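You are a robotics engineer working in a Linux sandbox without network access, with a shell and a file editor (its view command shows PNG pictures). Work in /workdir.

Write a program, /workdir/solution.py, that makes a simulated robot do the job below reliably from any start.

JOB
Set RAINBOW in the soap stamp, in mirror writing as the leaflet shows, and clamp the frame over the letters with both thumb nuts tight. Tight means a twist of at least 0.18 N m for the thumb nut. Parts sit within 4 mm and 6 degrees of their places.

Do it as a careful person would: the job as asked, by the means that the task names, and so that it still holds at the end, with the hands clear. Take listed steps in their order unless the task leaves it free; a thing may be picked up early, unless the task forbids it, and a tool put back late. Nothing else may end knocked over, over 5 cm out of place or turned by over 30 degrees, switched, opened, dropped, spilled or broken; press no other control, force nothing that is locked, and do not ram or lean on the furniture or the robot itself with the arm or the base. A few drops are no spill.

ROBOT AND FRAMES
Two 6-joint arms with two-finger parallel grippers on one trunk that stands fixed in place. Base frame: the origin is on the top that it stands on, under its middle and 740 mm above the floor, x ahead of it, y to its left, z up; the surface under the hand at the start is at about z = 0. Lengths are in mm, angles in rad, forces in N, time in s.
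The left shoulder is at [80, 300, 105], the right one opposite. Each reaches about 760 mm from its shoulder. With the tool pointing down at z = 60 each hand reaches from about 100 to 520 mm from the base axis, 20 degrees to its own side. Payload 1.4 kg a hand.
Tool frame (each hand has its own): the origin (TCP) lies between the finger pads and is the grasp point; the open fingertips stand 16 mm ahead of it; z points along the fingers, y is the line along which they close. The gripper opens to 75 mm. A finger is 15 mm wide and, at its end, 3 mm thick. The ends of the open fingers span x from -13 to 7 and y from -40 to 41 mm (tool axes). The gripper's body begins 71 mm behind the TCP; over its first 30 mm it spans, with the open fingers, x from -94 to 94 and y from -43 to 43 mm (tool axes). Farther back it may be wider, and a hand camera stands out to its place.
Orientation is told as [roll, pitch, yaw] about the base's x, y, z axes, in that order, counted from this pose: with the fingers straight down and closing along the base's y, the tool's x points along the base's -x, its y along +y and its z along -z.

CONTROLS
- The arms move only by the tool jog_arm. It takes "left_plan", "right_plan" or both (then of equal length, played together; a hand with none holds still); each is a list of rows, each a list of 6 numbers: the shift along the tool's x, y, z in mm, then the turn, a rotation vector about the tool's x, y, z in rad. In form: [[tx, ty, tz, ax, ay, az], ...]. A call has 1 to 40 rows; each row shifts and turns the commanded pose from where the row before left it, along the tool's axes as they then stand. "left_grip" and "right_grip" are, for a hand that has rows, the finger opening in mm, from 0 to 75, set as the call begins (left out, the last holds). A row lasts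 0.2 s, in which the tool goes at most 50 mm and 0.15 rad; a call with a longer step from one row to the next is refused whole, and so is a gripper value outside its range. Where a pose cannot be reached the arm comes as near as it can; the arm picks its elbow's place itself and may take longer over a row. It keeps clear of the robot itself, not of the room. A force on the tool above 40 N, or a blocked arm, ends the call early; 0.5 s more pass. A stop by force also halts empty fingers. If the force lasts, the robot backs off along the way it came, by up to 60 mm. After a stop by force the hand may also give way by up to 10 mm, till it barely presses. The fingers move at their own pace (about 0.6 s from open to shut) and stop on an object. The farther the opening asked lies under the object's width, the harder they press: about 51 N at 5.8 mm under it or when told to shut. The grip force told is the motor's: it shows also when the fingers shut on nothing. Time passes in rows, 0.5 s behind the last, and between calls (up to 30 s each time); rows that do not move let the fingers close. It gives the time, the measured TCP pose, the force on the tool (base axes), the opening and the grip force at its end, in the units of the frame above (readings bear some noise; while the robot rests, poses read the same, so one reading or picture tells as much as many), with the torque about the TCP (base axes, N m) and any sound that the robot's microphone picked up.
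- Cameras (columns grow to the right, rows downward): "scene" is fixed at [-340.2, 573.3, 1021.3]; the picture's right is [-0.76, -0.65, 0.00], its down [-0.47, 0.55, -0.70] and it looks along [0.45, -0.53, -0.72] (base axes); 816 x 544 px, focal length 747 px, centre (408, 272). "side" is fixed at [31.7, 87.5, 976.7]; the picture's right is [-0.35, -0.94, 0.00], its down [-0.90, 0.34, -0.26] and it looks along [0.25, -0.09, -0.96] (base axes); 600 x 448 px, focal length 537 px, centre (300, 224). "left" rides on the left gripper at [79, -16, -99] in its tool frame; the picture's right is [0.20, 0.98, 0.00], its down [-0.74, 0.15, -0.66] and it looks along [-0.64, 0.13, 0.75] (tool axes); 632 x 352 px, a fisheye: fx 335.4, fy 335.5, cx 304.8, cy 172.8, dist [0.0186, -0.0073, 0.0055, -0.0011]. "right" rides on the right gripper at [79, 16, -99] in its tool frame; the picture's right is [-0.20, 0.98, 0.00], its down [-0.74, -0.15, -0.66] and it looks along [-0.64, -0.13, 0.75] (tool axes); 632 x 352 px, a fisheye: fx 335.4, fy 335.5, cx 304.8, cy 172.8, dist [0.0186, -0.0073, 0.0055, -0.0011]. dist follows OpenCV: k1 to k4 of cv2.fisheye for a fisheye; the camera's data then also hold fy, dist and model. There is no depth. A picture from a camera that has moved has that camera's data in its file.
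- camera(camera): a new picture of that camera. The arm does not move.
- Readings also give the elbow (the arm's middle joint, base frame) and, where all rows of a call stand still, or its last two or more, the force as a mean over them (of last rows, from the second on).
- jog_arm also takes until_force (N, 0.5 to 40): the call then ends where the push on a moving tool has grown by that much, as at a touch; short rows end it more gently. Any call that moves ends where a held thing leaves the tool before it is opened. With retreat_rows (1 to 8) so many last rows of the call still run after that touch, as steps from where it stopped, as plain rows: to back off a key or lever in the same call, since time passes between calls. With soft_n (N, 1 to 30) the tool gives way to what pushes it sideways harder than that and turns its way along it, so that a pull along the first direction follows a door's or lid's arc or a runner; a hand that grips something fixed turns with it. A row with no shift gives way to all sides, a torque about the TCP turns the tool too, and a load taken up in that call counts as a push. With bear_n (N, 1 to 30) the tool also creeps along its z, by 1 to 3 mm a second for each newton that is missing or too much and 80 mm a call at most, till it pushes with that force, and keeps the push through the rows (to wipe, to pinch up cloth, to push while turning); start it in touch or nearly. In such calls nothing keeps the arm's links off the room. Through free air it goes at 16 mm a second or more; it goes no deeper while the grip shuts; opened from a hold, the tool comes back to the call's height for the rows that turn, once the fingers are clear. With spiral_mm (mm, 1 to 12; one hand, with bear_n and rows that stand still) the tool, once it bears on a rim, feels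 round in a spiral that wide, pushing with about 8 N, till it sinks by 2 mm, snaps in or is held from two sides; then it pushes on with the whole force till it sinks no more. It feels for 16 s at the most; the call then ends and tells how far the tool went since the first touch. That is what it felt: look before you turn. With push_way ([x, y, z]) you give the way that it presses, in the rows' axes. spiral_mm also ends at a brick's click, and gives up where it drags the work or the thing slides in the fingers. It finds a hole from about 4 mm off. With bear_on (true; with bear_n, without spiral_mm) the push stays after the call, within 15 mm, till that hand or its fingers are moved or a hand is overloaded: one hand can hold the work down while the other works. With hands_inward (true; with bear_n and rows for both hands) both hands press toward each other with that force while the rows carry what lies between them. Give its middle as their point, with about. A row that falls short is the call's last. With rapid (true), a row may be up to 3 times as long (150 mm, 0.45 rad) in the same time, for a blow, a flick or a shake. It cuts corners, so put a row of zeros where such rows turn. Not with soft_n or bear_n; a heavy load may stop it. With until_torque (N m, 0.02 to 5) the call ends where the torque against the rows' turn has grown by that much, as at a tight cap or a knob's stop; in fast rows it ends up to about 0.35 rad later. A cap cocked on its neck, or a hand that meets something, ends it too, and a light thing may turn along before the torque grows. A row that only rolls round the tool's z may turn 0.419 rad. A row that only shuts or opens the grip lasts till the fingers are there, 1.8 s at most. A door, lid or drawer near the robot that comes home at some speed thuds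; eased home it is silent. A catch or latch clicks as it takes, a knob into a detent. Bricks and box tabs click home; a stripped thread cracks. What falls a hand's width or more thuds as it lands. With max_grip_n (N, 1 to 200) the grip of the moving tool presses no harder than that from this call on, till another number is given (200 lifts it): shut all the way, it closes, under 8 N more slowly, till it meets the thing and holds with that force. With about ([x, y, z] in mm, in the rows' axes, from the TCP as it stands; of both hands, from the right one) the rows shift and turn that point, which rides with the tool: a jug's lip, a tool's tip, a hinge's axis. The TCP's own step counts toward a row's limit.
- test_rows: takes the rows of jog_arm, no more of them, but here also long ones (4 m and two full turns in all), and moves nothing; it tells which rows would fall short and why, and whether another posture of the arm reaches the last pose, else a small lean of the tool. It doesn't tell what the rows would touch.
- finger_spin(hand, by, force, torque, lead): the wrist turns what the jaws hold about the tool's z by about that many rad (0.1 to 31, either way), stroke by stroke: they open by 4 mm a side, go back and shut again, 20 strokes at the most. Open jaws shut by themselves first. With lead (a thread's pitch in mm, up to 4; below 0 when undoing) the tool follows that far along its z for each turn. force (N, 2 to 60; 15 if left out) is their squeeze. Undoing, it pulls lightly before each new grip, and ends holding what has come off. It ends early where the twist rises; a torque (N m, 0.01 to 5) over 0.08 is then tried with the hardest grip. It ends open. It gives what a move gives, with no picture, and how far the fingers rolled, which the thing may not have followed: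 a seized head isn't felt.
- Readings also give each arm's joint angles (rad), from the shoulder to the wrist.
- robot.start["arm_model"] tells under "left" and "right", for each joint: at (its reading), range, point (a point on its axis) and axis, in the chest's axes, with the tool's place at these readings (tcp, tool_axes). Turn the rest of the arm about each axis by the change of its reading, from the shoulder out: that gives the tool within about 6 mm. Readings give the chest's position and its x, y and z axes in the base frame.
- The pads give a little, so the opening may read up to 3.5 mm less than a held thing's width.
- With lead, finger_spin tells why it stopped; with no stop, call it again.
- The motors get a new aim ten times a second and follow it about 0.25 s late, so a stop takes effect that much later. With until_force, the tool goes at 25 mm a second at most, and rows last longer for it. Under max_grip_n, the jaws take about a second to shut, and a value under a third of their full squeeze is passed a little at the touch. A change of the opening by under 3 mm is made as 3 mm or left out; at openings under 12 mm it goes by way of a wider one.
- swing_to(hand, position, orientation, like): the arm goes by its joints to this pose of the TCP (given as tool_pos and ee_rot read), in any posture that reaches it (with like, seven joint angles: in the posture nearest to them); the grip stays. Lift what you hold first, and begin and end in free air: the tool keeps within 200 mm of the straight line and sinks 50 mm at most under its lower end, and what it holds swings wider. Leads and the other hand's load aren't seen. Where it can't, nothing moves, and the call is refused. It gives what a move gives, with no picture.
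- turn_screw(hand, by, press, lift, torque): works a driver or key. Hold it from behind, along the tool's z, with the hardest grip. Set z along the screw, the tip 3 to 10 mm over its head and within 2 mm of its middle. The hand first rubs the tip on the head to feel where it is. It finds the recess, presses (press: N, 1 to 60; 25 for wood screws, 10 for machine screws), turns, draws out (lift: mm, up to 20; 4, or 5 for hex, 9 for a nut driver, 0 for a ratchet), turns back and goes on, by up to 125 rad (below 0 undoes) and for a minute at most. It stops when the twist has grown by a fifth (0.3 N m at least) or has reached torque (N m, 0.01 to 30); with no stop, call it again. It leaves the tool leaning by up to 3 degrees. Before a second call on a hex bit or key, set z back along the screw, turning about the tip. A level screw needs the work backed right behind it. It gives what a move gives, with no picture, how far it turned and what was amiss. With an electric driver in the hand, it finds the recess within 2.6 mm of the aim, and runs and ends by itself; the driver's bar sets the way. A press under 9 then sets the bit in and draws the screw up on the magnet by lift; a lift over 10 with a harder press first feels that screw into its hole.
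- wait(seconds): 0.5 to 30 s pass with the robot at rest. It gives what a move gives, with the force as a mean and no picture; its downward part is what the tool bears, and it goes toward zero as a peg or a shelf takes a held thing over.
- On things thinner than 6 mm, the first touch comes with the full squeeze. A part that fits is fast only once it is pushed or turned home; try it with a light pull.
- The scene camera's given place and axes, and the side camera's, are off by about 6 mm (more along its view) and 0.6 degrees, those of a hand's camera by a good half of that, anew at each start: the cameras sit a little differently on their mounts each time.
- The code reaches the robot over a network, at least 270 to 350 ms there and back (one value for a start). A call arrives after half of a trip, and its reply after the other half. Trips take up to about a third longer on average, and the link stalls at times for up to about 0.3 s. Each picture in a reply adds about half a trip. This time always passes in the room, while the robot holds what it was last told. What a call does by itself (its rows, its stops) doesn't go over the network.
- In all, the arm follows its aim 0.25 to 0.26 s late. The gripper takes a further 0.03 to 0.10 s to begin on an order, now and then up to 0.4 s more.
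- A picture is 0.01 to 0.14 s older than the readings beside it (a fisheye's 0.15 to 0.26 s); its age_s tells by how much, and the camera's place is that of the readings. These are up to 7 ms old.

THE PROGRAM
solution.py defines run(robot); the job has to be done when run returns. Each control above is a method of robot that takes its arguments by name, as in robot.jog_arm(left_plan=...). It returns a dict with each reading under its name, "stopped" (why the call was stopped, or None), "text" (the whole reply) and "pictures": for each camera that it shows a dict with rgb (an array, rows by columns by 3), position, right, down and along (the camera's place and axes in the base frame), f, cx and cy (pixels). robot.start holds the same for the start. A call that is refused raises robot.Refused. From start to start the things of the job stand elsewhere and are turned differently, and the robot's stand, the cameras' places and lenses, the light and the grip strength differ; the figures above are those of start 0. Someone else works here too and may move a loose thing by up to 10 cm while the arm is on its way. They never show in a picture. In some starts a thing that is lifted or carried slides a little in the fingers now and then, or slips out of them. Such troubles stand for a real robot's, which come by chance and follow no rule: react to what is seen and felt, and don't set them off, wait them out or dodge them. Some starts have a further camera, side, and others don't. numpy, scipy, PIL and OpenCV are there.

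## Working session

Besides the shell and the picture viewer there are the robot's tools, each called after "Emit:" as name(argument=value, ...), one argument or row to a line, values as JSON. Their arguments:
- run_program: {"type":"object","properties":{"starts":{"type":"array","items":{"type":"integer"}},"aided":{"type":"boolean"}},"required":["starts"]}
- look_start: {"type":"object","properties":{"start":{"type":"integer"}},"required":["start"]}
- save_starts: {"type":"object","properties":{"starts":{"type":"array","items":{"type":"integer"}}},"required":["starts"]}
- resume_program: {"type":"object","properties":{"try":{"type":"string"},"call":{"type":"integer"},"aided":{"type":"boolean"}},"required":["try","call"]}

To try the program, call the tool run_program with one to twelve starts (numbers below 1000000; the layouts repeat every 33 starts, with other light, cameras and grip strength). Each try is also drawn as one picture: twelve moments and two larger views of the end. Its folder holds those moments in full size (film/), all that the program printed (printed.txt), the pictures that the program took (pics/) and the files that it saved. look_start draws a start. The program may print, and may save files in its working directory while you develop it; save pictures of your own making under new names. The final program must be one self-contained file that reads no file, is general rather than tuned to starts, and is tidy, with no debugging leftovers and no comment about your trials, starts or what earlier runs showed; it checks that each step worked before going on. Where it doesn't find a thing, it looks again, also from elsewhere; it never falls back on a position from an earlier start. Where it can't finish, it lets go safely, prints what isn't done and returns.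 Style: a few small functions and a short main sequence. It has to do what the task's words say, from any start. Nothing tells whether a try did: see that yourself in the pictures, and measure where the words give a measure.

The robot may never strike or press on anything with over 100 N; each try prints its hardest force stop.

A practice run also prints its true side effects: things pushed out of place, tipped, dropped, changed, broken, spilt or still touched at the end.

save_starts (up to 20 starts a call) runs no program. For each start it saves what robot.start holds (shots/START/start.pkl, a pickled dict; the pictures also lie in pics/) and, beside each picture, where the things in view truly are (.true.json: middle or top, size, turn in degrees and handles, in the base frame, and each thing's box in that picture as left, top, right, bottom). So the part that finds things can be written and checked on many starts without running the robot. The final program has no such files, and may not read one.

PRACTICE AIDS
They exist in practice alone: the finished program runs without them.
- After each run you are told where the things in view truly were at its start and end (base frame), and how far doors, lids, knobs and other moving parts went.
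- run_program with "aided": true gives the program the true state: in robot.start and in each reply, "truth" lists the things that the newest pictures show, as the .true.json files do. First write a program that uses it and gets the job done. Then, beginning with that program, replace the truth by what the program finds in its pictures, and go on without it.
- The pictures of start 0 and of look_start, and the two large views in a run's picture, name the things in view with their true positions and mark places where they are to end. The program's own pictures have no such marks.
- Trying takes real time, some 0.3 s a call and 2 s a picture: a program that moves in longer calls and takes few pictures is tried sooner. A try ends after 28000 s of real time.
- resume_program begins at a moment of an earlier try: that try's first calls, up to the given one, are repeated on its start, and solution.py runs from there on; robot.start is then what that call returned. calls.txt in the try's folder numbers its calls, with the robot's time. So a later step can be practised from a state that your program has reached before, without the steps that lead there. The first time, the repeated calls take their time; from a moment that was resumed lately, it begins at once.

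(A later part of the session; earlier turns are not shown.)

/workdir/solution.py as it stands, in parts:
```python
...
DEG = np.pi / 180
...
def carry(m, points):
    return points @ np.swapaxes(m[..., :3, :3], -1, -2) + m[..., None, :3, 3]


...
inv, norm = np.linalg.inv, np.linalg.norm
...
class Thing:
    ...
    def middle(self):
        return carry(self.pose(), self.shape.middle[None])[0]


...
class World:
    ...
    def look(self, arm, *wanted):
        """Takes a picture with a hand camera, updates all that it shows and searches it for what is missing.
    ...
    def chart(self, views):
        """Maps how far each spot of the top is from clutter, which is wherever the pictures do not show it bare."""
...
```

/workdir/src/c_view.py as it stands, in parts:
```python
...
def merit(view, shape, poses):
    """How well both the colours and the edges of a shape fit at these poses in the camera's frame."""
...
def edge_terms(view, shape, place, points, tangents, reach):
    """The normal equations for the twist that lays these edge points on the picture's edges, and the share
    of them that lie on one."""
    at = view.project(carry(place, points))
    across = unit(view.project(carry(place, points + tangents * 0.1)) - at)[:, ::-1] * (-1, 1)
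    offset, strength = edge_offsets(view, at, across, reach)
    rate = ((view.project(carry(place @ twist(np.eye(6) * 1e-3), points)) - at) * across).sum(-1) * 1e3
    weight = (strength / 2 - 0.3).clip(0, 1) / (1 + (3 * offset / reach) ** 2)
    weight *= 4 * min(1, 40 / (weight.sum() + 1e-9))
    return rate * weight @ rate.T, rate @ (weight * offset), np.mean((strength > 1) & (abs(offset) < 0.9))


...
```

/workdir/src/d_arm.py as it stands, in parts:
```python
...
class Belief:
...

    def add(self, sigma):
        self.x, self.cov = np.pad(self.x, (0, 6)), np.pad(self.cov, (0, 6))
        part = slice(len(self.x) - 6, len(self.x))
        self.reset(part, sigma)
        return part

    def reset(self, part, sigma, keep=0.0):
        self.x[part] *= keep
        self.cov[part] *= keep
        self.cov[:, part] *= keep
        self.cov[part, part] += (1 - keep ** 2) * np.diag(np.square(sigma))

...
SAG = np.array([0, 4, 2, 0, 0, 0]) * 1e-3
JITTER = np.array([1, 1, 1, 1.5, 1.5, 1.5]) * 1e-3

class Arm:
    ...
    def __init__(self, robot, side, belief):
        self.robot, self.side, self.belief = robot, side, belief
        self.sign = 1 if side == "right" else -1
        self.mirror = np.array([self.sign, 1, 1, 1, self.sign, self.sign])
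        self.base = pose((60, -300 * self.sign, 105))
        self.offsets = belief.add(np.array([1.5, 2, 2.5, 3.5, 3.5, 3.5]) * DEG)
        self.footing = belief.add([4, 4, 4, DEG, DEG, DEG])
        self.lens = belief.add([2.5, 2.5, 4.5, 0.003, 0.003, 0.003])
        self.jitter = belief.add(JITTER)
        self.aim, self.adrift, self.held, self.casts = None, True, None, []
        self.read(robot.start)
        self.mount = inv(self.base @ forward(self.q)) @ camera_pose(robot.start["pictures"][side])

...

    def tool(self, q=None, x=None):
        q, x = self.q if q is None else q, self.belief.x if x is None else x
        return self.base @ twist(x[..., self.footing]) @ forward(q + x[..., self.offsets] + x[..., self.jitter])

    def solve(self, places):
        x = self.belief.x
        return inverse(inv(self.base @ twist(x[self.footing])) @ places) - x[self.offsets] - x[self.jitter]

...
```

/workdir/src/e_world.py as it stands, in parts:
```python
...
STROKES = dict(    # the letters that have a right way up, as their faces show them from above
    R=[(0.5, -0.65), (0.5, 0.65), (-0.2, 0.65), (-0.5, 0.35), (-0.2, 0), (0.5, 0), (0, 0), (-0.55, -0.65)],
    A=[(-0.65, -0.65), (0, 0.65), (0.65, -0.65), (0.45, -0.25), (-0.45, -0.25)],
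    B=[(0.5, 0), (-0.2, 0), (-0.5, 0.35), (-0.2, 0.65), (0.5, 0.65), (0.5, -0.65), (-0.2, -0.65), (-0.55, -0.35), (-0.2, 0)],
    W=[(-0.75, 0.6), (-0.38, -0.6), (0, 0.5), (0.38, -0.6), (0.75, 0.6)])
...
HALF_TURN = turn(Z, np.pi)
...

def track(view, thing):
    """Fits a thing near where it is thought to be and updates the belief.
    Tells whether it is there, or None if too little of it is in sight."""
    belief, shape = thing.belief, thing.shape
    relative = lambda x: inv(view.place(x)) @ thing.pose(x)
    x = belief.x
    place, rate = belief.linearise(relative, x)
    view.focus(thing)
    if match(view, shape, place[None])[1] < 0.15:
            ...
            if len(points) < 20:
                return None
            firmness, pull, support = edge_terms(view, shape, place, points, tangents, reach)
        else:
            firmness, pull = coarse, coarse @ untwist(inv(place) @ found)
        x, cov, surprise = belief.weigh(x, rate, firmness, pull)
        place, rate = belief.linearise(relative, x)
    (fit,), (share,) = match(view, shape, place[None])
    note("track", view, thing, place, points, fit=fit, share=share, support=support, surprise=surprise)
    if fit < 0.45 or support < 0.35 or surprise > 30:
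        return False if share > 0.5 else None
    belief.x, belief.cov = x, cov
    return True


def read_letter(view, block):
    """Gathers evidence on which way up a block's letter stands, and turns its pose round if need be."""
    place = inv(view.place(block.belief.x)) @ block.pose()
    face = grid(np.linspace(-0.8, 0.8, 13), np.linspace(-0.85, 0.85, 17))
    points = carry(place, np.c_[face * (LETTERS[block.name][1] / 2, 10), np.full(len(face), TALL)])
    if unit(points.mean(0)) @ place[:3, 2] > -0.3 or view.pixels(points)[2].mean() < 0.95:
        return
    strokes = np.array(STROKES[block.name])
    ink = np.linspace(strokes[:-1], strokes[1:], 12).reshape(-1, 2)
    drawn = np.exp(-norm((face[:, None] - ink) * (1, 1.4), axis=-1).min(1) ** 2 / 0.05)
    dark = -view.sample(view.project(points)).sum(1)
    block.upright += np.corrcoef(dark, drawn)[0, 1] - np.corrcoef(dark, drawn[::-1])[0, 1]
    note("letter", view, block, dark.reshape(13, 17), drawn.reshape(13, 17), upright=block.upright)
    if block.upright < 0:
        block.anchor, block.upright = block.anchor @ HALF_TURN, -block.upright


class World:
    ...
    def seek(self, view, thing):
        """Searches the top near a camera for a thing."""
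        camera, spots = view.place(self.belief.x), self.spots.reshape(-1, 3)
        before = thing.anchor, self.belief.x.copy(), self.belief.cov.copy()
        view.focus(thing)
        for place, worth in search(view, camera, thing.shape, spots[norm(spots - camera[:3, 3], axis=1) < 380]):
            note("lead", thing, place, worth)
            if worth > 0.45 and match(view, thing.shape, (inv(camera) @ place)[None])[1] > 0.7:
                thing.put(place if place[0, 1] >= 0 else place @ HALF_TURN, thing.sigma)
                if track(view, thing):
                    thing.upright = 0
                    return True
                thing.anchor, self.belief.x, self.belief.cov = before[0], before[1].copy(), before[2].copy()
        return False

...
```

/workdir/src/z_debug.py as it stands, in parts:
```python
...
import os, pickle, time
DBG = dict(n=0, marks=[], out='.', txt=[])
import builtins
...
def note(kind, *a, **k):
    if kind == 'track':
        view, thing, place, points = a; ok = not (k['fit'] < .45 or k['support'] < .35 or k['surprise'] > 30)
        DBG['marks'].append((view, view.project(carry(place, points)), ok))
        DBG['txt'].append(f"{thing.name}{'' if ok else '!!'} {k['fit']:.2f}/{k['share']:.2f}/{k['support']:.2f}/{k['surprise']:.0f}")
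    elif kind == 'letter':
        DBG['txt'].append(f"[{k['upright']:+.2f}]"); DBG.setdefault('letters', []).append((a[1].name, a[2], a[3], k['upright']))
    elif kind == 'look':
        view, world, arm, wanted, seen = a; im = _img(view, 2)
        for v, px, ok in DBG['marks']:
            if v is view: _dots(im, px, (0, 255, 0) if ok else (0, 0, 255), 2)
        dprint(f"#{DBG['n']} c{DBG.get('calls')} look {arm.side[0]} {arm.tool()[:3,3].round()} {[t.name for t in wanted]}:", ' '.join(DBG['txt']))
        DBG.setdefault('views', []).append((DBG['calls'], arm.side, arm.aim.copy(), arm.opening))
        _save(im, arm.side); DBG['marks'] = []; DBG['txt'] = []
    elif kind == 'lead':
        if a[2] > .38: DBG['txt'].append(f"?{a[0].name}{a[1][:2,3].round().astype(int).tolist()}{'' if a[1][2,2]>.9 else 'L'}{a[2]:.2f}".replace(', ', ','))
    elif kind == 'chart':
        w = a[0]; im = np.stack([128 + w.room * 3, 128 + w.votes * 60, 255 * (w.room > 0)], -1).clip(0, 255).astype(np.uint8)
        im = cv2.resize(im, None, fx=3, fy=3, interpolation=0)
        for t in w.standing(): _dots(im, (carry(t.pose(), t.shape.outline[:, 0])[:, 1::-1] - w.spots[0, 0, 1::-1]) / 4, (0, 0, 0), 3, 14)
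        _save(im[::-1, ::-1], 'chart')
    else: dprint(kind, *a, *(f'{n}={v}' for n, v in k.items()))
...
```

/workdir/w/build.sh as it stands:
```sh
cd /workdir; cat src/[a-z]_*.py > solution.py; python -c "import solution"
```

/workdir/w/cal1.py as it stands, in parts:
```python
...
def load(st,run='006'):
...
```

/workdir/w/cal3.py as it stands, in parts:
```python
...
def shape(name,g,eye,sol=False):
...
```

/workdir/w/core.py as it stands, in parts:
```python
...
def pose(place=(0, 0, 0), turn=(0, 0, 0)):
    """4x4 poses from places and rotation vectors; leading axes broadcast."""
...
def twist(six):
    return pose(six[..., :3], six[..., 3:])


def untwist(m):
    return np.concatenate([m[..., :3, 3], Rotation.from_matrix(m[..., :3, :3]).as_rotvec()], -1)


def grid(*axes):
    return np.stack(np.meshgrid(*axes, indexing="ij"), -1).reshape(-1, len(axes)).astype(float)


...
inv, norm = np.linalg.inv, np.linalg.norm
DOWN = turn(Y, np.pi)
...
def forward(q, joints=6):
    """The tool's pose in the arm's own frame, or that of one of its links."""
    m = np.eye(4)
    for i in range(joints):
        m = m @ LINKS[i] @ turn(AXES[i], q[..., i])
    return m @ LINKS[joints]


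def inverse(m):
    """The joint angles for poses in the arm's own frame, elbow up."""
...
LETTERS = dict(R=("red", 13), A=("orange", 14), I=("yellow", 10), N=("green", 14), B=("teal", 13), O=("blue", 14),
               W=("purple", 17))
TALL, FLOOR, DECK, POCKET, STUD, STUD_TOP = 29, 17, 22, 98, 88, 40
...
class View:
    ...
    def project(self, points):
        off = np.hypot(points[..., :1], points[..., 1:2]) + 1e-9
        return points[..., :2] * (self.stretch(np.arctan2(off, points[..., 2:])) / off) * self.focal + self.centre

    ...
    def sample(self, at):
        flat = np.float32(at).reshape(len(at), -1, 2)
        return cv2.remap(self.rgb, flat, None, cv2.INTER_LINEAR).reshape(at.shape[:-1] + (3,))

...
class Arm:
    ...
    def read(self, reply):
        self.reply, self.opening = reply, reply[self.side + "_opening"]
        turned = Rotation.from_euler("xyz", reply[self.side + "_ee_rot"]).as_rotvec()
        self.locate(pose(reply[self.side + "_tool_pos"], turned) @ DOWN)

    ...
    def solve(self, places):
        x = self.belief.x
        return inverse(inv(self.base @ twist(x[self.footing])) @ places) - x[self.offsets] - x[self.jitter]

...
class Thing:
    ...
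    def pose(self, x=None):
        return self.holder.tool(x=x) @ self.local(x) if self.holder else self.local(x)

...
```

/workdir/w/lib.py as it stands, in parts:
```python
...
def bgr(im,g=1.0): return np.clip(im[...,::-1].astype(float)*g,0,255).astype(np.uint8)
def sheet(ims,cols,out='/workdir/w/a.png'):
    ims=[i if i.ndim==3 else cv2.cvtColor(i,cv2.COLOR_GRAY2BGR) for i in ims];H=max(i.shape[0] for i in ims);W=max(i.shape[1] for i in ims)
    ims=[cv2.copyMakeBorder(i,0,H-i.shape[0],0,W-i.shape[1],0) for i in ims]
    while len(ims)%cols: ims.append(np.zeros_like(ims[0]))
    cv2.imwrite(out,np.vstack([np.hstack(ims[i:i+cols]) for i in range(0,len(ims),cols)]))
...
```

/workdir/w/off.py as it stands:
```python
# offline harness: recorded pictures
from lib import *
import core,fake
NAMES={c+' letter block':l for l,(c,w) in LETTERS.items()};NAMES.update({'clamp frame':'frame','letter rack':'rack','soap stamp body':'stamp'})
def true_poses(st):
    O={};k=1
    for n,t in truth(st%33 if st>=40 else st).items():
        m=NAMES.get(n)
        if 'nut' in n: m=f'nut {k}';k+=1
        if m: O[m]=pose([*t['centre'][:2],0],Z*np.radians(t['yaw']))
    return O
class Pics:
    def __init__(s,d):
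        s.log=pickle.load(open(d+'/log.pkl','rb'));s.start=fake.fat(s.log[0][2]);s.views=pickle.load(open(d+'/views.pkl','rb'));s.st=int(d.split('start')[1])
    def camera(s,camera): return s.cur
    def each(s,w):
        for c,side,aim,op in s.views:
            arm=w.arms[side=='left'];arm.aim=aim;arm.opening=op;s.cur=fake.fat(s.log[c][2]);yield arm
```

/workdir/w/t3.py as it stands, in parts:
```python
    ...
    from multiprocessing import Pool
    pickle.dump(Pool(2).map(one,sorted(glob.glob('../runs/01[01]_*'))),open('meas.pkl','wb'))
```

```bash
cd /workdir/w; cat > t4.py <<'E'
from off import *
from scipy.optimize import least_squares
D=pickle.load(open('meas.pkl','rb'))
def sq(F):
    e,V=np.linalg.eigh(F);return (V*np.sqrt(e.clip(0))).T
for d in D:
  for v in d['views']:
    v['m']=[(n,P@twist(np.linalg.solve(F+np.diag([.3]*3+[100]*3),p)),sq(F)) for n,P,F,p,s,me,sh in v['M'] if s>.6 and n!='rack']
    if not v['m']: continue
    def res(x,v=v): return np.concatenate([L@untwist(inv(P)@inv(v['C']@twist(x))@d['O'][n]) for n,P,L in v['m']]+[x/[30,30,30,.1,.1,.1]])
    r=least_squares(res,np.zeros(6),loss='soft_l1',f_scale=3);v['Cm']=v['C']@twist(r.x);v['F']=r.jac.T@r.jac;v['chi']=(r.fun**2).sum()/len(v['m'])
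print('chi per thing',np.percentile([v['chi'] for d in D for v in d['views'] if len(v['m'])>2],[10,50,90]))
for mode in ('off','off lensrot','off base','off base lensrot','off gain','off gain lensrot','off back lensrot'):
  print(mode)
  for d in D:
    for side,sg in (('right',1),('left',-1)):
      W=[v for v in d['views'] if v['side']==side and len(v['m'])>1];base=pose((60,-300*sg,105))
      for v in W: v['L']=sq(inv(inv(v['F'])*4+np.diag([.5]*3+[.002]*3)**2))
      def res(x):
        o=[v['L']@untwist(inv(v['Cm'])@base@twist(x[12:18])@forward(v['q']+x[:6]+x[18:24]*(v['q']-[0,0,1.7,1.3,0,0])+x[24:30]*np.tanh((v['aim']-v['q'])/.006))@d['mount'][side]@twist(x[6:12])) for v in W]
        return np.r_[np.ravel(o),x[:6]/.06,(x[6:9]-d['fing'][side][:3])/.5,x[9:12]/(.02 if 'lensrot' in mode else .003),x[12:18]/np.repeat([10,.03],3)/(1 if 'base' in mode else 1e-3),x[18:24]/(.05 if 'gain' in mode else 1e-5),x[24:30]/(.02 if 'back' in mode else 1e-5)]
      r=least_squares(res,np.zeros(30),x_scale='jac');x=r.x
      print(f" {d['st']:2d}",side[0],len(W),f"{(r.fun**2).sum():5.0f}",np.degrees(x[:6]).round(1),np.degrees(x[9:12]).round(1),*([x[12:15].round(1),np.degrees(x[15:18]).round(1)] if 'base' in mode else []),*([np.degrees(x[18:24]).round(1)] if 'gain' in mode else []),*([np.degrees(x[24:30]).round(1)] if 'back' in mode else []))
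E
OMP_NUM_THREADS=1 python t4.py
```

```text
chi per thing [10.85 17.94 29.05]
off
 10 r 7   529 [-0.8  1.2 -1.1  3.2  1.6 -2.5] [ 0.4 -0.1  0.1]
 10 l 5    67 [-0.2 -0.8  0.6  0.4 -1.2 -5.5] [0.1 0.2 0.1]
  0 r 8   373 [-1.5  0.5 -0.4  2.5 -1.3 -0.2] [-0.3 -0.2  0.1]
  0 l 5    73 [-0.   0.1 -0.4  0.7  0.6 -0.4] [-0.   0.3  0.2]
 14 r 8   412 [-0.7  1.  -0.7  2.7  1.1 -2.6] [-0.2 -0.1  0.1]
 14 l 6   116 [-1.3 -0.6 -0.2 -0.3 -1.7 -2.7] [-0.3  0.1  0. ]
  3 r 6   812 [ 2.3 -2.6  1.7 -2.7  0.2  5.2] [-0.4  0.2  0.1]
  3 l 6   121 [-0.1  0.8 -0.4  1.5 -0.8  2.3] [-0.3  0.2 -0.1]
off lensrot
 10 r 7   521 [-0.7  1.2 -1.2  3.2  1.7 -2.9] [ 0.5 -0.3  0.5]
 10 l 5    65 [-0.2 -0.8  0.7  0.4 -1.2 -5.4] [0.1 0.3 0.1]
  0 r 8   363 [-1.4  0.5 -0.4  2.5 -1.3 -0.7] [-0.3 -0.5  0.6]
  0 l 5    63 [ 0.3 -0.1 -0.2  0.5  1.1 -1. ] [-0.   0.1  1.2]
 14 r 8   406 [-0.6  1.1 -0.8  2.7  1.1 -3. ] [-0.3 -0.3  0.6]
 14 l 6   111 [-1.3 -0.6 -0.1 -0.3 -1.7 -2.6] [-0.4  0.2 -0.1]
  3 r 6   803 [ 2.3 -2.6  1.8 -2.8  0.2  5.4] [-0.5  0.4 -0.1]
  3 l 6   113 [-0.2  0.9 -0.4  1.6 -0.9  2.7] [-0.5  0.4 -0.5]
off base
 10 r 7    39 [ 0.4  0.4  0.   3.8  1.1 -1. ] [0.3 0.3 0.1] [14.7 -0.4 -1.3] [-0.  -1.1  0.1]
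 10 l 5    27 [ 0.   0.3  0.7  0.  -0.3 -5.5] [0.1 0.2 0.1] [0.4 3.3 0.9] [ 0.1 -1.4  0. ]
  0 r 8    55 [-0.3 -0.   0.5  2.4 -1.8  1.1] [-0.4  0.2  0.1] [10.2 -2.8  0.4] [-0.2 -0.5 -0.1]
  0 l 5    21 [ 0.3  1.1  0.5 -0.5  1.4 -0.2] [0.  0.2 0. ] [-1.2  2.8  3.7] [ 0.1 -1.7  0.1]
 14 r 8    39 [ 0.2  0.4 -0.7  3.7  0.5 -1.4] [-0.2  0.2  0.1] [11.1 -0.4 -3.6] [-0.2 -0.7  0. ]
 14 l 6    29 [ 0.   0.4 -0.3 -1.  -1.4 -1.5] [-0.1  0.2 -0.1] [-7.7 -1.   2.9] [ 0.  -0.5  0. ]
  3 r 6    39 [-0.2 -0.1  0.  -3.9 -1.8  2.9] [-0.3  0.1  0.1] [-18.5  -6.1   0.6] [-0.8 -1.1 -0.1]
  3 l 6    33 [-0.1  0.6  1.1  1.1 -0.1  2.1] [-0.3  0.   0. ] [ 6.3 -1.9  2.9] [-0.3 -0.9 -0. ]
off base lensrot
 10 r 7    31 [ 0.4  0.4  0.3  3.5  1.1 -0.9] [0.4 0.5 0.1] [14.7 -0.3 -0.1] [-0.  -1.1  0.1]
 10 l 5    23 [ 0.1  0.3  0.3  0.3 -0.2 -5.5] [0.1 0.3 0.3] [ 0.2  3.5 -0.7] [ 0.1 -1.4  0. ]
  0 r 8    48 [-0.3 -0.1  0.8  2.1 -1.8  1.2] [-0.5  0.2  0.1] [10.3 -2.9  1.6] [-0.3 -0.4 -0.1]
  0 l 5    19 [ 0.3  1.1  0.2 -0.2  1.5  0. ] [ 0.1  0.3 -0.1] [-1.5  2.3  2.3] [ 0.1 -1.7  0.1]
 14 r 8    35 [ 0.2  0.4 -0.6  3.6  0.6 -1.2] [-0.2  0.4 -0.1] [11.2 -0.5 -2.9] [-0.2 -0.7  0. ]
 14 l 6    22 [-0.1  0.4 -0.5 -0.8 -1.4 -0.8] [-0.1  0.6 -0.8] [-7.9 -1.2  2.5] [ 0.1 -0.5 -0. ]
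  3 r 6    36 [-0.2 -0.   0.  -3.9 -1.7  2.9] [-0.4  0.   0.2] [-18.4  -6.3   0.5] [-0.8 -1.1 -0. ]
  3 l 6    29 [-0.1  0.7  1.3  0.8 -0.1  1.9] [-0.4 -0.   0.3] [ 6.4 -1.5  3.5] [-0.4 -0.9 -0. ]
off gain
 10 r 7   384 [ 0.3  2.  -1.8  3.7  1.8 -2.5] [ 0.3 -0.1  0.2] [-1.1 -0.9  1.9 -3.5 -0.4 -0.1]
 10 l 5    56 [ 0.2 -0.9  0.8  0.4 -1.2 -5.5] [0.1 0.2 0.1] [ 0.4  0.7 -0.1 -0.1  0.2  0.1]
  0 r 8   338 [-1.   0.7 -0.5  2.4 -1.3 -0.2] [-0.3 -0.2  0.2] [-0.5  0.2  0.6  0.8  2.3 -0.1]
  0 l 5    55 [ 0.4  0.6 -1.   1.2  0.8 -0.2] [0.  0.2 0.2] [0.3 0.5 0.2 0.1 0.2 0.6]
 14 r 8   308 [-0.1  1.3 -1.   2.6  1.  -2.7] [-0.2 -0.1  0.1] [-0.8 -1.5 -0.4  2.2 -0.3 -0.1]
 14 l 6    77 [-0.8 -1.1  0.2 -0.5 -1.6 -2.7] [-0.1  0.1  0.1] [ 0.4  1.2 -0.6 -0.1  0.5 -0. ]
  3 r 6   313 [ 1.  -4.1  3.2 -3.7 -0.   5.1] [-0.3  0.2  0.1] [ 1.6  6.2 -0.9  7.9  0.8  0. ]
  3 l 6    67 [-0.8  1.3 -0.9  1.8 -0.6  2.6] [-0.2  0.2  0. ] [-1.  -0.4  0.6 -0.  -0.7  0.1]
off gain lensrot
 10 r 7   374 [ 0.5  2.1 -1.9  3.8  1.9 -3.1] [ 0.4 -0.4  0.9] [-1.2 -0.3  2.4 -4.  -0.4 -0.1]
 10 l 5    53 [ 0.3 -1.1  0.9  0.2 -1.1 -5.5] [0.1 0.2 0.3] [ 0.4  0.7 -0.3  0.5 -0.3  0.1]
  0 r 8   327 [-0.9  0.7 -0.5  2.5 -1.2 -0.8] [-0.3 -0.6  0.8] [-0.5  0.5  1.1  0.1  2.2 -0.1]
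  0 l 5    50 [ 0.5  0.3 -0.8  1.   1.1 -0.6] [0.1 0.2 0.8] [ 0.2  0.2 -0.3  1.   0.2  0.6]
 14 r 8   303 [ 0.   1.3 -1.1  2.7  1.1 -3.2] [-0.3 -0.4  0.6] [-0.8 -1.3 -0.2  1.9 -0.4 -0.1]
 14 l 6    75 [-0.8 -1.1  0.2 -0.5 -1.6 -2.8] [-0.2  0.1  0.1] [ 0.4  1.1 -0.7  0.2  0.4 -0. ]
  3 r 6   307 [ 1.  -4.1  3.2 -3.7  0.   5.4] [-0.4  0.5 -0.1] [ 1.5  6.1 -1.   7.6  0.6  0. ]
  3 l 6    60 [-0.9  1.4 -1.   1.8 -0.6  3. ] [-0.4  0.5 -0.4] [-1.  -0.2  0.9 -0.4 -0.8  0.1]
off back lensrot
 10 r 7   211 [-0.3  1.7 -1.6  3.5  1.7 -3.7] [ 0.2 -1.1  1.2] [-0.3 -0.  -0.6  0.4 -0.  -0.2]
 10 l 5    40 [-0.2 -0.6  0.6  0.4 -1.2 -5.4] [-0.1  0.3  0.1] [-0.  -0.2  0.1  0.  -0.1  0. ]
  0 r 8   246 [-1.3  0.9 -0.5  2.5 -1.3 -0.7] [-0.5 -0.5  0.6] [-0.2  0.2 -0.   0.4  0.  -0.1]
  0 l 5    27 [ 0.3  0.3 -0.7  0.9  0.4 -1.3] [ 0.1 -0.7  0.8] [0.1 0.3 0.1 0.3 0.  0.4]
 14 r 8   310 [-0.5  1.6 -0.9  2.7  1.  -3.1] [-0.2 -0.6  0.5] [-0.2  0.6  0.   0.3  0.2 -0.1]
 14 l 6    76 [-1.4 -1.2  0.  -0.3 -1.8 -2.7] [-0.2  0.2 -0.1] [-0.3  0.5 -0.1 -0.   0.  -0.1]
  3 r 6   666 [ 2.3 -2.9  2.2 -2.5  0.4  6.1] [-0.9  1.2 -0.3] [ 0.2  0.3 -0.5 -0.7 -0.5  0.1]
  3 l 6    77 [-0.1  0.8 -0.4  1.5 -1.   2.5] [-0.4  0.2 -0.3] [ 0.1 -0.1  0.2  0.  -0.1  0. ]
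```

```bash
cd /workdir/w; python - <<'E'
s=open('t4.py').read()
a=s.index("for mode in")
s=s[:a]+'''
Q0=inverse(inv(pose((60,-300,105)))@pose((399,-292,118))@DOWN)
for mode in ('shift','shift about'):
  print(mode);X_=[]
  for d in D:
    for side,sg in (('right',1),('left',-1)):
      W=[v for v in d['views'] if v['side']==side and len(v['m'])>1];base=pose((60,-300*sg,105));q0=Q0*[sg,1,1,1,sg,sg]
      for v in W: v['L']=sq(inv(inv(v['F'])*4+np.diag([.5]*3+[.002]*3)**2))
      def org(x):
        R=pose(turn=x[15:18])
        return base@pose(x[12:15]+forward(q0)[:3,3]-((R if 'about' in mode else np.eye(4))@forward(q0+x[:6]))[:3,3])@R
      def res(x):
        o=[v['L']@untwist(inv(v['Cm'])@org(x)@forward(v['q']+x[:6])@d['mount'][side]@twist(x[6:12])) for v in W]
        return np.r_[np.ravel(o),x[:6]/.06,(x[6:9]-d['fing'][side][:3])/.5,x[9:12]/.005,x[12:18]/np.repeat([10,.03],3)]
      r=least_squares(res,np.zeros(18),x_scale='jac');x=r.x;X_.append(x)
      print(f" {d['st']:2d}",side[0],len(W),f"{(r.fun**2).sum():5.0f}",np.degrees(x[:6]).round(1),np.degrees(x[9:12]).round(1),x[12:15].round(1),np.degrees(x[15:18]).round(1), np.sqrt(np.diag(inv(r.jac.T@r.jac)))[12:15].round(1))
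'''
open('t4.py','w').write(s)
E
OMP_NUM_THREADS=1 python t4.py
```

```text
chi per thing [10.85 17.94 29.05]
shift
 10 r 7    32 [ 0.6  0.4  0.1  3.7  1.1 -1. ] [0.3 0.4 0.1] [-1.  -1.4 -0.2] [-0.  -1.1 -0.1] [0.8 6.6 1.5]
 10 l 5    25 [ 0.   0.2  0.5  0.2 -0.2 -5.5] [0.1 0.3 0.2] [-2.   0.1 -2.9] [ 0.2 -1.3  0. ] [1.2 6.7 2.8]
  0 r 8    50 [-0.4 -0.1  0.7  2.2 -1.8  1.2] [-0.4  0.2  0.1] [-1.7  0.6  1.3] [-0.3 -0.5  0. ] [0.7 6.6 1.5]
  0 l 5    20 [ 0.3  1.   0.6 -0.6  1.5 -0.1] [0.1 0.2 0. ] [-1.1 -0.1 -4. ] [ 0.1 -1.7  0.1] [1.4 6.8 3.7]
 14 r 8    35 [ 0.3  0.4 -0.8  3.8  0.6 -1.3] [-0.2  0.3  0. ] [-1.3 -1.4  0.2] [-0.2 -0.7 -0.1] [0.7 6.6 1.5]
 14 l 6    26 [-0.1  0.4 -0.2 -1.  -1.4 -1.3] [-0.1  0.3 -0.3] [-2.5  1.   1. ] [ 0.  -0.5  0.1] [0.9 6.8 2.2]
  3 r 6    34 [-0.2 -0.1  0.1 -4.1 -1.7  2.9] [-0.3  0.1  0.1] [-2.1 -0.  -1.5] [-0.8 -1.1 -0. ] [1.1 6.9 1.8]
  3 l 6    31 [-0.1  0.6  1.3  0.8 -0.1  2. ] [-0.3  0.   0.1] [-2.2 -0.  -3.4] [-0.3 -0.9 -0. ] [0.9 6.7 2.7]
shift about
 10 r 7    32 [ 0.4  0.4  0.1  3.7  1.1 -1. ] [0.3 0.4 0.1] [-1.3 -1.8  5.9] [-0.  -1.1  0.1] [0.8 0.8 1. ]
 10 l 5    25 [ 0.   0.3  0.5  0.2 -0.2 -5.5] [0.1 0.3 0.2] [-2.3  0.2  4.7] [ 0.1 -1.4  0. ] [1.1 1.3 1.5]
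  0 r 8    50 [-0.3 -0.1  0.7  2.2 -1.8  1.2] [-0.4  0.2  0.1] [-1.8  0.8  3.8] [-0.3 -0.4 -0.1] [0.6 0.7 0.9]
  0 l 5    20 [ 0.3  1.2  0.6 -0.6  1.5 -0.2] [0.1 0.2 0.1] [-1.2  0.5  5.2] [-0.  -1.7  0.1] [1.4 1.4 2.5]
 14 r 8    36 [ 0.2  0.4 -0.8  3.8  0.6 -1.3] [-0.2  0.3  0. ] [-1.5 -2.   3.9] [-0.2 -0.7  0. ] [0.6 0.7 1. ]
 14 l 6    27 [-0.   0.4 -0.2 -1.  -1.4 -1.3] [-0.1  0.3 -0.3] [-2.6  1.9  4. ] [ 0.  -0.5 -0. ] [0.9 1.  1.3]
  3 r 6    34 [-0.2 -0.   0.1 -4.  -1.7  2.9] [-0.3  0.1  0.1] [-2.3 -0.1  5.3] [-0.8 -1.1 -0.1] [1.  0.9 1.1]
  3 l 6    31 [-0.1  0.7  1.4  0.8 -0.1  2. ] [-0.3  0.   0.1] [-2.3 -0.1  1.5] [-0.3 -0.9 -0. ] [0.9 1.  1.7]
```

```bash
cd /workdir; python - <<'E'
s=open('src/d_arm.py').read()
s=s.replace('''    def add(self, sigma):
        self.x, self.cov = np.pad(self.x, (0, 6)), np.pad(self.cov, (0, 6))
        part = slice(len(self.x) - 6, len(self.x))
        self.reset(part, sigma)
''','''    def add(self, sigma, mean=0):
        self.x, self.cov = np.pad(self.x, (0, 6)), np.pad(self.cov, (0, 6))
        part = slice(len(self.x) - 6, len(self.x))
        self.reset(part, sigma)
        self.x[part] = mean
''')
a=s.index("        self.offsets =");b=s.index("        self.jitter =")
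s=s[:a]+'''        self.offsets = belief.add(np.array([0.5, 0.7, 0.9, 3, 2.5, 3.5]) * DEG, np.array([0, 0.4, 0.3, 0, 0, 0]) * DEG)
        self.footing = belief.add([1.5, 2, 2.5, 0.008, 0.01, 0.004], [-2, 0, 4, 0, -DEG, 0])
        self.lens = belief.add([2.5, 2.5, 4.5, 0.005, 0.005, 0.005])
'''+s[b:]
s=s.replace("        self.mount = inv(","        self.first, self.mount = self.q, inv(")
s=s.replace('''    def tool(self, q=None, x=None):
        q, x = self.q if q is None else q, self.belief.x if x is None else x
        return self.base @ twist(x[..., self.footing]) @ forward(q + x[..., self.offsets] + x[..., self.jitter])
''','''    def origin(self, x):
        """The arm's own frame. Whatever the joints' offsets, the tool starts near where it is read."""
        read, shifted = (forward(self.first + offsets)[..., :3, 3] for offsets in (0, x[..., self.offsets]))
        return self.base @ pose(read) @ twist(x[..., self.footing]) @ pose(-shifted)

    def tool(self, q=None, x=None):
        q, x = self.q if q is None else q, self.belief.x if x is None else x
        return self.origin(x) @ forward(q + x[..., self.offsets] + x[..., self.jitter])
''').replace("inverse(inv(self.base @ twist(x[self.footing])) @ places)","inverse(inv(self.origin(x)) @ places)")
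s=s.replace("JITTER = np.array([1, 1, 1, 1.5, 1.5, 1.5]) * 1e-3","JITTER = np.array([1.3, 1.3, 1.3, 2, 2, 2]) * 1e-3")
open('src/d_arm.py','w').write(s)
s=open('src/c_view.py').read()
s=s.replace("weight *= 4 * min(","weight *= 2 * min(")
open('src/c_view.py','w').write(s)
s=open('src/z_debug.py').read()
s=s.replace("{k['fit']:.2f}/{k['share']:.2f}/","{k['fit']:.2f}m{merit(view, thing.shape, place[None])[0]:.2f}/{k['share']:.2f}/").replace("0.", "0.")
s=s.replace("' '.join(DBG['txt']))\n        DBG.set","' '.join(DBG['txt']).replace('0.', '.').replace('1.00', '1'))\n        DBG.set")
open('src/z_debug.py','w').write(s)
E
sh w/build.sh; cd w; cat > t5.py <<'E'
import sys;sys.path.insert(0,'/workdir')
from off import *
import solution as S
def one(d):
    o='/tmp/o/'+os.path.basename(d);os.system(f'rm -rf {o}; mkdir -p {o}');R=Pics(d);os.chdir(o);S.DBG['n']=0;w=S.World(R);O=true_poses(R.st);V=[];t0=time.time()
    for i,arm in enumerate(R.each(w)):
        V.append(w.look(arm))
        if len(V)==11: w.chart(V);V=[]
        if i==21: break
    r=[]
    for t in w.things:
        if t.anchor is None: r.append(t.name+'?');continue
        T=O[t.name] if 'nut' not in t.name else min(O['nut 1'],O['nut 2'],key=lambda M:norm(M[:3,3]-t.middle()))
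        e=t.middle()-carry(T,t.shape.middle[None])[0];ro=np.degrees(untwist(inv(T)@t.pose())[3:]);yaw=ro[2] if t.name in 'RABW' or t.name=='stamp' else (ro[2]+90)%180-90
        r.append(f"{t.name}{'' if t.sure else '~'}({e[0]:.0f},{e[1]:.0f},{e[2]:.0f}"+(f" {yaw:.0f}°" if 'nut' not in t.name else '')+(f" tilt{np.degrees(np.arccos(t.pose()[2,2])):.0f}" if t.pose()[2,2]<.997 else '')+')')
    print(R.st,' '.join(r),'rej',open('dbg.txt').read().count('!!'),round(time.time()-t0),flush=True)
if __name__=='__main__':
    from multiprocessing import Pool
    Pool(2).map(one,[os.path.abspath(d) for g in sys.argv[1:] for d in sorted(glob.glob('../runs/'+g))],1)
E
OMP_NUM_THREADS=1 python t5.py '01[01]_*'; cat /tmp/o/011_start3/dbg.txt | cut -d: -f2-
```

```text
 fingers .51m.54/1/.66/1 ?stamp[484,-117].54 stamp!! .69m.49/.81/.15/3 ?stamp[503,-11].48 stamp!! .65m.47/.77/.14/4 ?stamp[488,-86].45 ?frame[290,-194].84 frame .90m.85/.90/1/1 ?rack[319,-63].56 ?rack[316,-124].49 ?A[380,-262]L.60 A .47m.59/1/.80/5 ?N[391,-105].74 N .79m.72/1/.82/0 ?B[160,-99].62 fingers .72m.64/.98/.71/2 ?stamp[210,-64].65 ?stamp[479,-146].55 stamp!! .73m.52/.84/.19/0 ?stamp[471,-81].53 stamp!! .61m.45/.84/.31/3 ?frame[309,-231].82 frame .91m.79/.78/.96/3 ?rack[312,-41].66 ?rack[313,-67].58 ?I[161,-231].61 I .55m.59/1/.87/1 ?O[416,-65].77 O .78m.74/1/.92/0multiprocessing.pool.RemoteTraceback: 
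"""
Traceback (most recent call last):
  File "/workdir/w/t5.py", line 7, in one
    V.append(w.look(arm))
             ~~~~~~^^^^^
  File "/workdir/solution.py", line 743, in look
    note("look", view, self, arm, wanted, view.seen)
    ~~~~^^^^^^^^^^^^^^^^^^^^^^^^^^^^^^^^^^^^^^^^^^^^
  File "/workdir/solution.py", line 945, in note
    DBG.setdefault('views', []).append((DBG['calls'], arm.side, arm.aim.copy(), arm.opening))
                                        ~~~^^^^^^^^^
KeyError: 'calls'
"""

The above exception was the direct cause of the following exception:

Traceback (most recent call last):
  File "/workdir/w/t5.py", line 19, in <module>
    Pool(2).map(one,[os.path.abspath(d) for g in sys.argv[1:] for d in sorted(glob.glob('../runs/'+g))],1)
    ~~~~~~~~~~~^^^^^^^^^^^^^^^^^^^^^^^^^^^^^^^^^^^^^^^^^^^^^^^^^^^^^^^^^^^^^^^^^^^^^^^^^^^^^^^^^^^^^^^^^^^
KeyError: 'calls'
```

```bash
cd /workdir; sed -i "s/DBG = dict(n=0,/DBG = dict(n=0, calls=0,/" src/z_debug.py; sh w/build.sh; cd w; OMP_NUM_THREADS=1 python t5.py '01[01]_*'; cat /tmp/o/011_start3/dbg.txt | cut -d: -f2- | grep -v '^ $'
```

```text
10 stamp(-1,3,0 -0°) frame(-1,0,0 -0°) R(-1,1,0 -3°) A(-1,0,0 1°) I(267,-632,-10 78° tilt92) N(-1,0,-2 2°) B(0,4,-1 -2°) O(-0,1,-3 1°) W(-0,1,-3 -0°) nut 1(-3,3,0) nut 2(-0,1,0) rack(-0,1,-3 -0°) rej 8 15
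0 stamp(0,-1,0 0°) frame(0,-1,-0 1°) R(2,-1,-1 6°) A(1,1,-2 0°) I(0,1,-1 0°) N(-1,0,1 -1°) B(1,-1,-1 -0°) O(-0,1,-3 -1°) W(-0,-1,-0 1°) nut 1(-0,-1,0) nut 2(0,1,-0) rack(0,24,1 0°) rej 5 16
14 stamp(1,-0,0 -0°) frame(-1,-0,-0 -0°) R(1,0,-0 0°) A(1,-1,-1 1°) I(1,-2,-1 -11°) N(2,-0,-1 2°) B(-0,-0,-0 4°) O(1,0,-1 -3°) W(0,1,-1 -4°) nut 1(1,0,0) nut 2(0,0,0) rack(1,-0,0 -0°) rej 2 15
3 stamp(-1,1,0 0°) frame(-0,-0,0 0°) R(2,-2,-2 1°) A(-1,2,0 2°) I(-1,-1,-1 0°) N(2,1,-1 -1°) B(-1,3,0 -1°) O(1,-0,-0 -1°) W(1,2,-0 2°) nut 1(-1,1,0) nut 2(-2,1,0) rack(0,1,1 -0°) rej 5 15
 fingers .72m.64/.98/.71/2 ?stamp[480,-147].55 stamp!! .72m.51/.84/.21/0 ?stamp[470,21].52 ?stamp[471,-67].50 stamp!! .68m.48/.73/.14/5 ?frame[308,-231].81 frame .91m.79/.78/.99/3 ?rack[312,-42].65 ?rack[316,-131].56 ?I[161,-230].61 I .54m.59/1/.87/1 ?O[417,-65].77 O .78m.74/1/.92/0
 frame .96m.65/.36/1/8 O .79m.75/1/.93/3 ?stamp[489,-113].56 stamp!! .79m.53/.78/.12/2 ?stamp[487,-99].49 stamp!! .79m.52/.79/.09/1 ?stamp[494,-177].40 ?rack[309,-40].74 rack .65m.70/.82/.97/0 ?R[377,-332].74 R .79m.73/1/.90/3 [-.73] ?N[377,57].75 N .79m.73/1/.83/2
 rack .73m.63/.48/.98/6 ?stamp[215,-36].72 ?stamp[215,-1].57 ?stamp[494,16].45 stamp!! .62m.44/.88/.12/0 ?A[175,145].73 A .68m.70/1/.99/1 [+.55] ?W[338,130].76 W .78m.76/1/.96/0 [-.18] ?nut 1[144,38].80 nut 1 .82m.78/1/.95/2 ?nut 2[84,70].78 nut 2 .80m.76/1/1/1
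 A .71m.69/1/.83/4 [+1.24] nut 1 .90m.83/1/.88/5 ?stamp[215,-37].71 stamp .67m.68/.99/.81/1 ?B[217,195].76 B .80m.76/1/.92/0 [+.03]
 frame .95m.69/.42/.97/1
 R .69m.70/1/.90/5 [+1.43] I .45m.58/1/.80/5
 R .75m.73/1/.93/2 [+2.10]
 fingers .70m.66/1/.79/5 rack .71m.42/.15/.93/1 A .60m.66/1/.87/3 [+1.90] N .63m.68/1/.83/6 B .81m.75/1/.85/3 [+.15] W .80m.76/1/.94/1 [+.73]
 stamp .99m.80/.68/.95/6 N .79m.71/.98/.93/2 W .75m.74/1/.73/11 [+1.30]
 stamp .90m.72/.70/.87/3 rack .68m.75/.86/1/1 N .81m.71/.82/1/0 nut 1 .85m.79/1/.90/6 nut 2 .82m.78/1/.93/2
 stamp .71m.70/1/.80/7 A .63m.67/1/.92/3 [+2.57] B .80m.76/1/.95/1 [+.18] nut 1 .94m.79/.90/.92/4
 nut 2 .79m.77/1/.83/3
 A .63m.66/1/.72/4 [+3.23] B .76m.75/1/.93/7 [+.25] nut 2 .82m.77/1/.92/2
 A .61m.69/1/.94/2 [+3.93] B .72m.69/1/.80/1 [+.53]
```

```bash
cd /workdir; python - <<'E'
s=open('src/e_world.py').read()
s=s.replace("def track(view, thing):","def track(view, thing, least=0.45):").replace("if fit < 0.45 or support < 0.35 or surprise > 30:","if fit < 0.3 or support < least or surprise > 30:")
s=s.replace("                if track(view, thing):\n                    thing.upright","                if track(view, thing, 0.7):\n                    thing.upright")
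s=s.replace('note("track", view, thing, place, points, fit=fit,','note("track", view, thing, place, points, least, fit=fit,')
s=s.replace('''    note("letter", view, block, dark.reshape(13, 17), drawn.reshape(13, 17), upright=block.upright)''','''    note("letter", view, block, place, upright=block.upright)''')
open('src/e_world.py','w').write(s)
s=open('src/z_debug.py').read()
s=s.replace("view, thing, place, points = a; ok = not (k['fit'] < .45 or k['support'] < .35 or","view, thing, place, points, least = a; ok = not (k['fit'] < .3 or k['support'] < least or")
s=s.replace(".append((a[1].name, a[2], a[3], k['upright']))",".append((a[1].name, a[0].sample(a[0].project(carry(a[2] @ (HALF_TURN if k['upright'] < 0 else np.eye(4)), grid(np.arange(-10, 10.1, .25), np.arange(12, -12.1, -.25), [TALL])))).reshape(81, 97, 3).swapaxes(0, 1), k['upright']))")
open('src/z_debug.py','w').write(s)
E
sh w/build.sh; cd w; sed -i "s/^    print(R.st,' '.join(r)/    pickle.dump(S.DBG.pop('letters',[]),open('letters.pkl','wb'))\n&/" t5.py; OMP_NUM_THREADS=1 python t5.py '01[01]_*'; grep -o 'rack[^a-z]*' /tmp/o/011_start0/dbg.txt | tr '\n' ' '; python - <<'E'
from lib import *
L=sum([pickle.load(open(f,'rb')) for f in glob.glob('/tmp/o/*/letters.pkl')],[])
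ims=[]
for n in 'RABW':
    A=np.array([a for m,a,u in L if m==n]);A=A/np.percentile(A[:,20:-20,20:-20],90,axis=(1,2))[:,None,None]*230
    row=[A.mean(0)]+list(A[:6]);row=[cv2.resize(bgr(r),None,fx=3,fy=3) for r in row]
    P=np.array(STROKES[n])*(LETTERS[n][1]/2,-10)*12+(121,145);cv2.polylines(row[0],[P.astype(np.int32)],False,(0,0,255),1)
    ims+=row
sheet(ims,7)
E
```

```text
10 stamp(-2,1,0 -0°) frame(-2,-0,0 0°) R(-2,1,-0 -2°) A(-1,-1,-1 -14° tilt171) I(-2,1,-0 -1°) N(-2,1,-1 2°) B(-1,1,-1 0°) O(-195,-763,-2 -81° tilt87) W(-1,1,-1 -0°) nut 1(-2,1,-1) nut 2(-2,2,-0) rack(-2,1,0 -0°) rej 10 18
0 stamp(-0,-2,0 0°) frame(0,-2,-0 1°) R(2,-1,-1 6°) A(0,0,-1 1°) I(0,0,-1 0°) N(-1,-0,1 -1°) B(0,-1,-1 -0°) O(-1,-0,-3 -1°) W(-1,-2,-0 0°) nut 1(-0,-2,0) nut 2(-2,1,1) rack(0,23,0 0°) rej 2 19
3 stamp(-1,1,0 0°) frame(-0,-0,-0 0°) R(2,-2,-2 1°) A(-1,2,-0 2°) I(-1,-1,-1 0°) N(2,1,-1 -0°) B(-1,3,0 -1°) O(1,-0,-0 -1°) W(1,2,-0 2°) nut 1(-1,1,0) nut 2(-2,1,0) rack(0,1,1 -0°) rej 4 15
14 stamp(1,-0,-0 -0°) frame(-1,-0,-0 -0°) R(1,0,-0 0°) A(1,-0,-1 1°) I? N(2,0,-0 2°) B(-0,-0,0 -2°) O(1,1,-1 -3°) W(0,-0,-3 -1°) nut 1(1,1,1) nut 2(0,0,1) rack(1,-0,1 -0°) rej 11 22
rack[318,-108].77  rack .79 rack .55 rack .39 
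```

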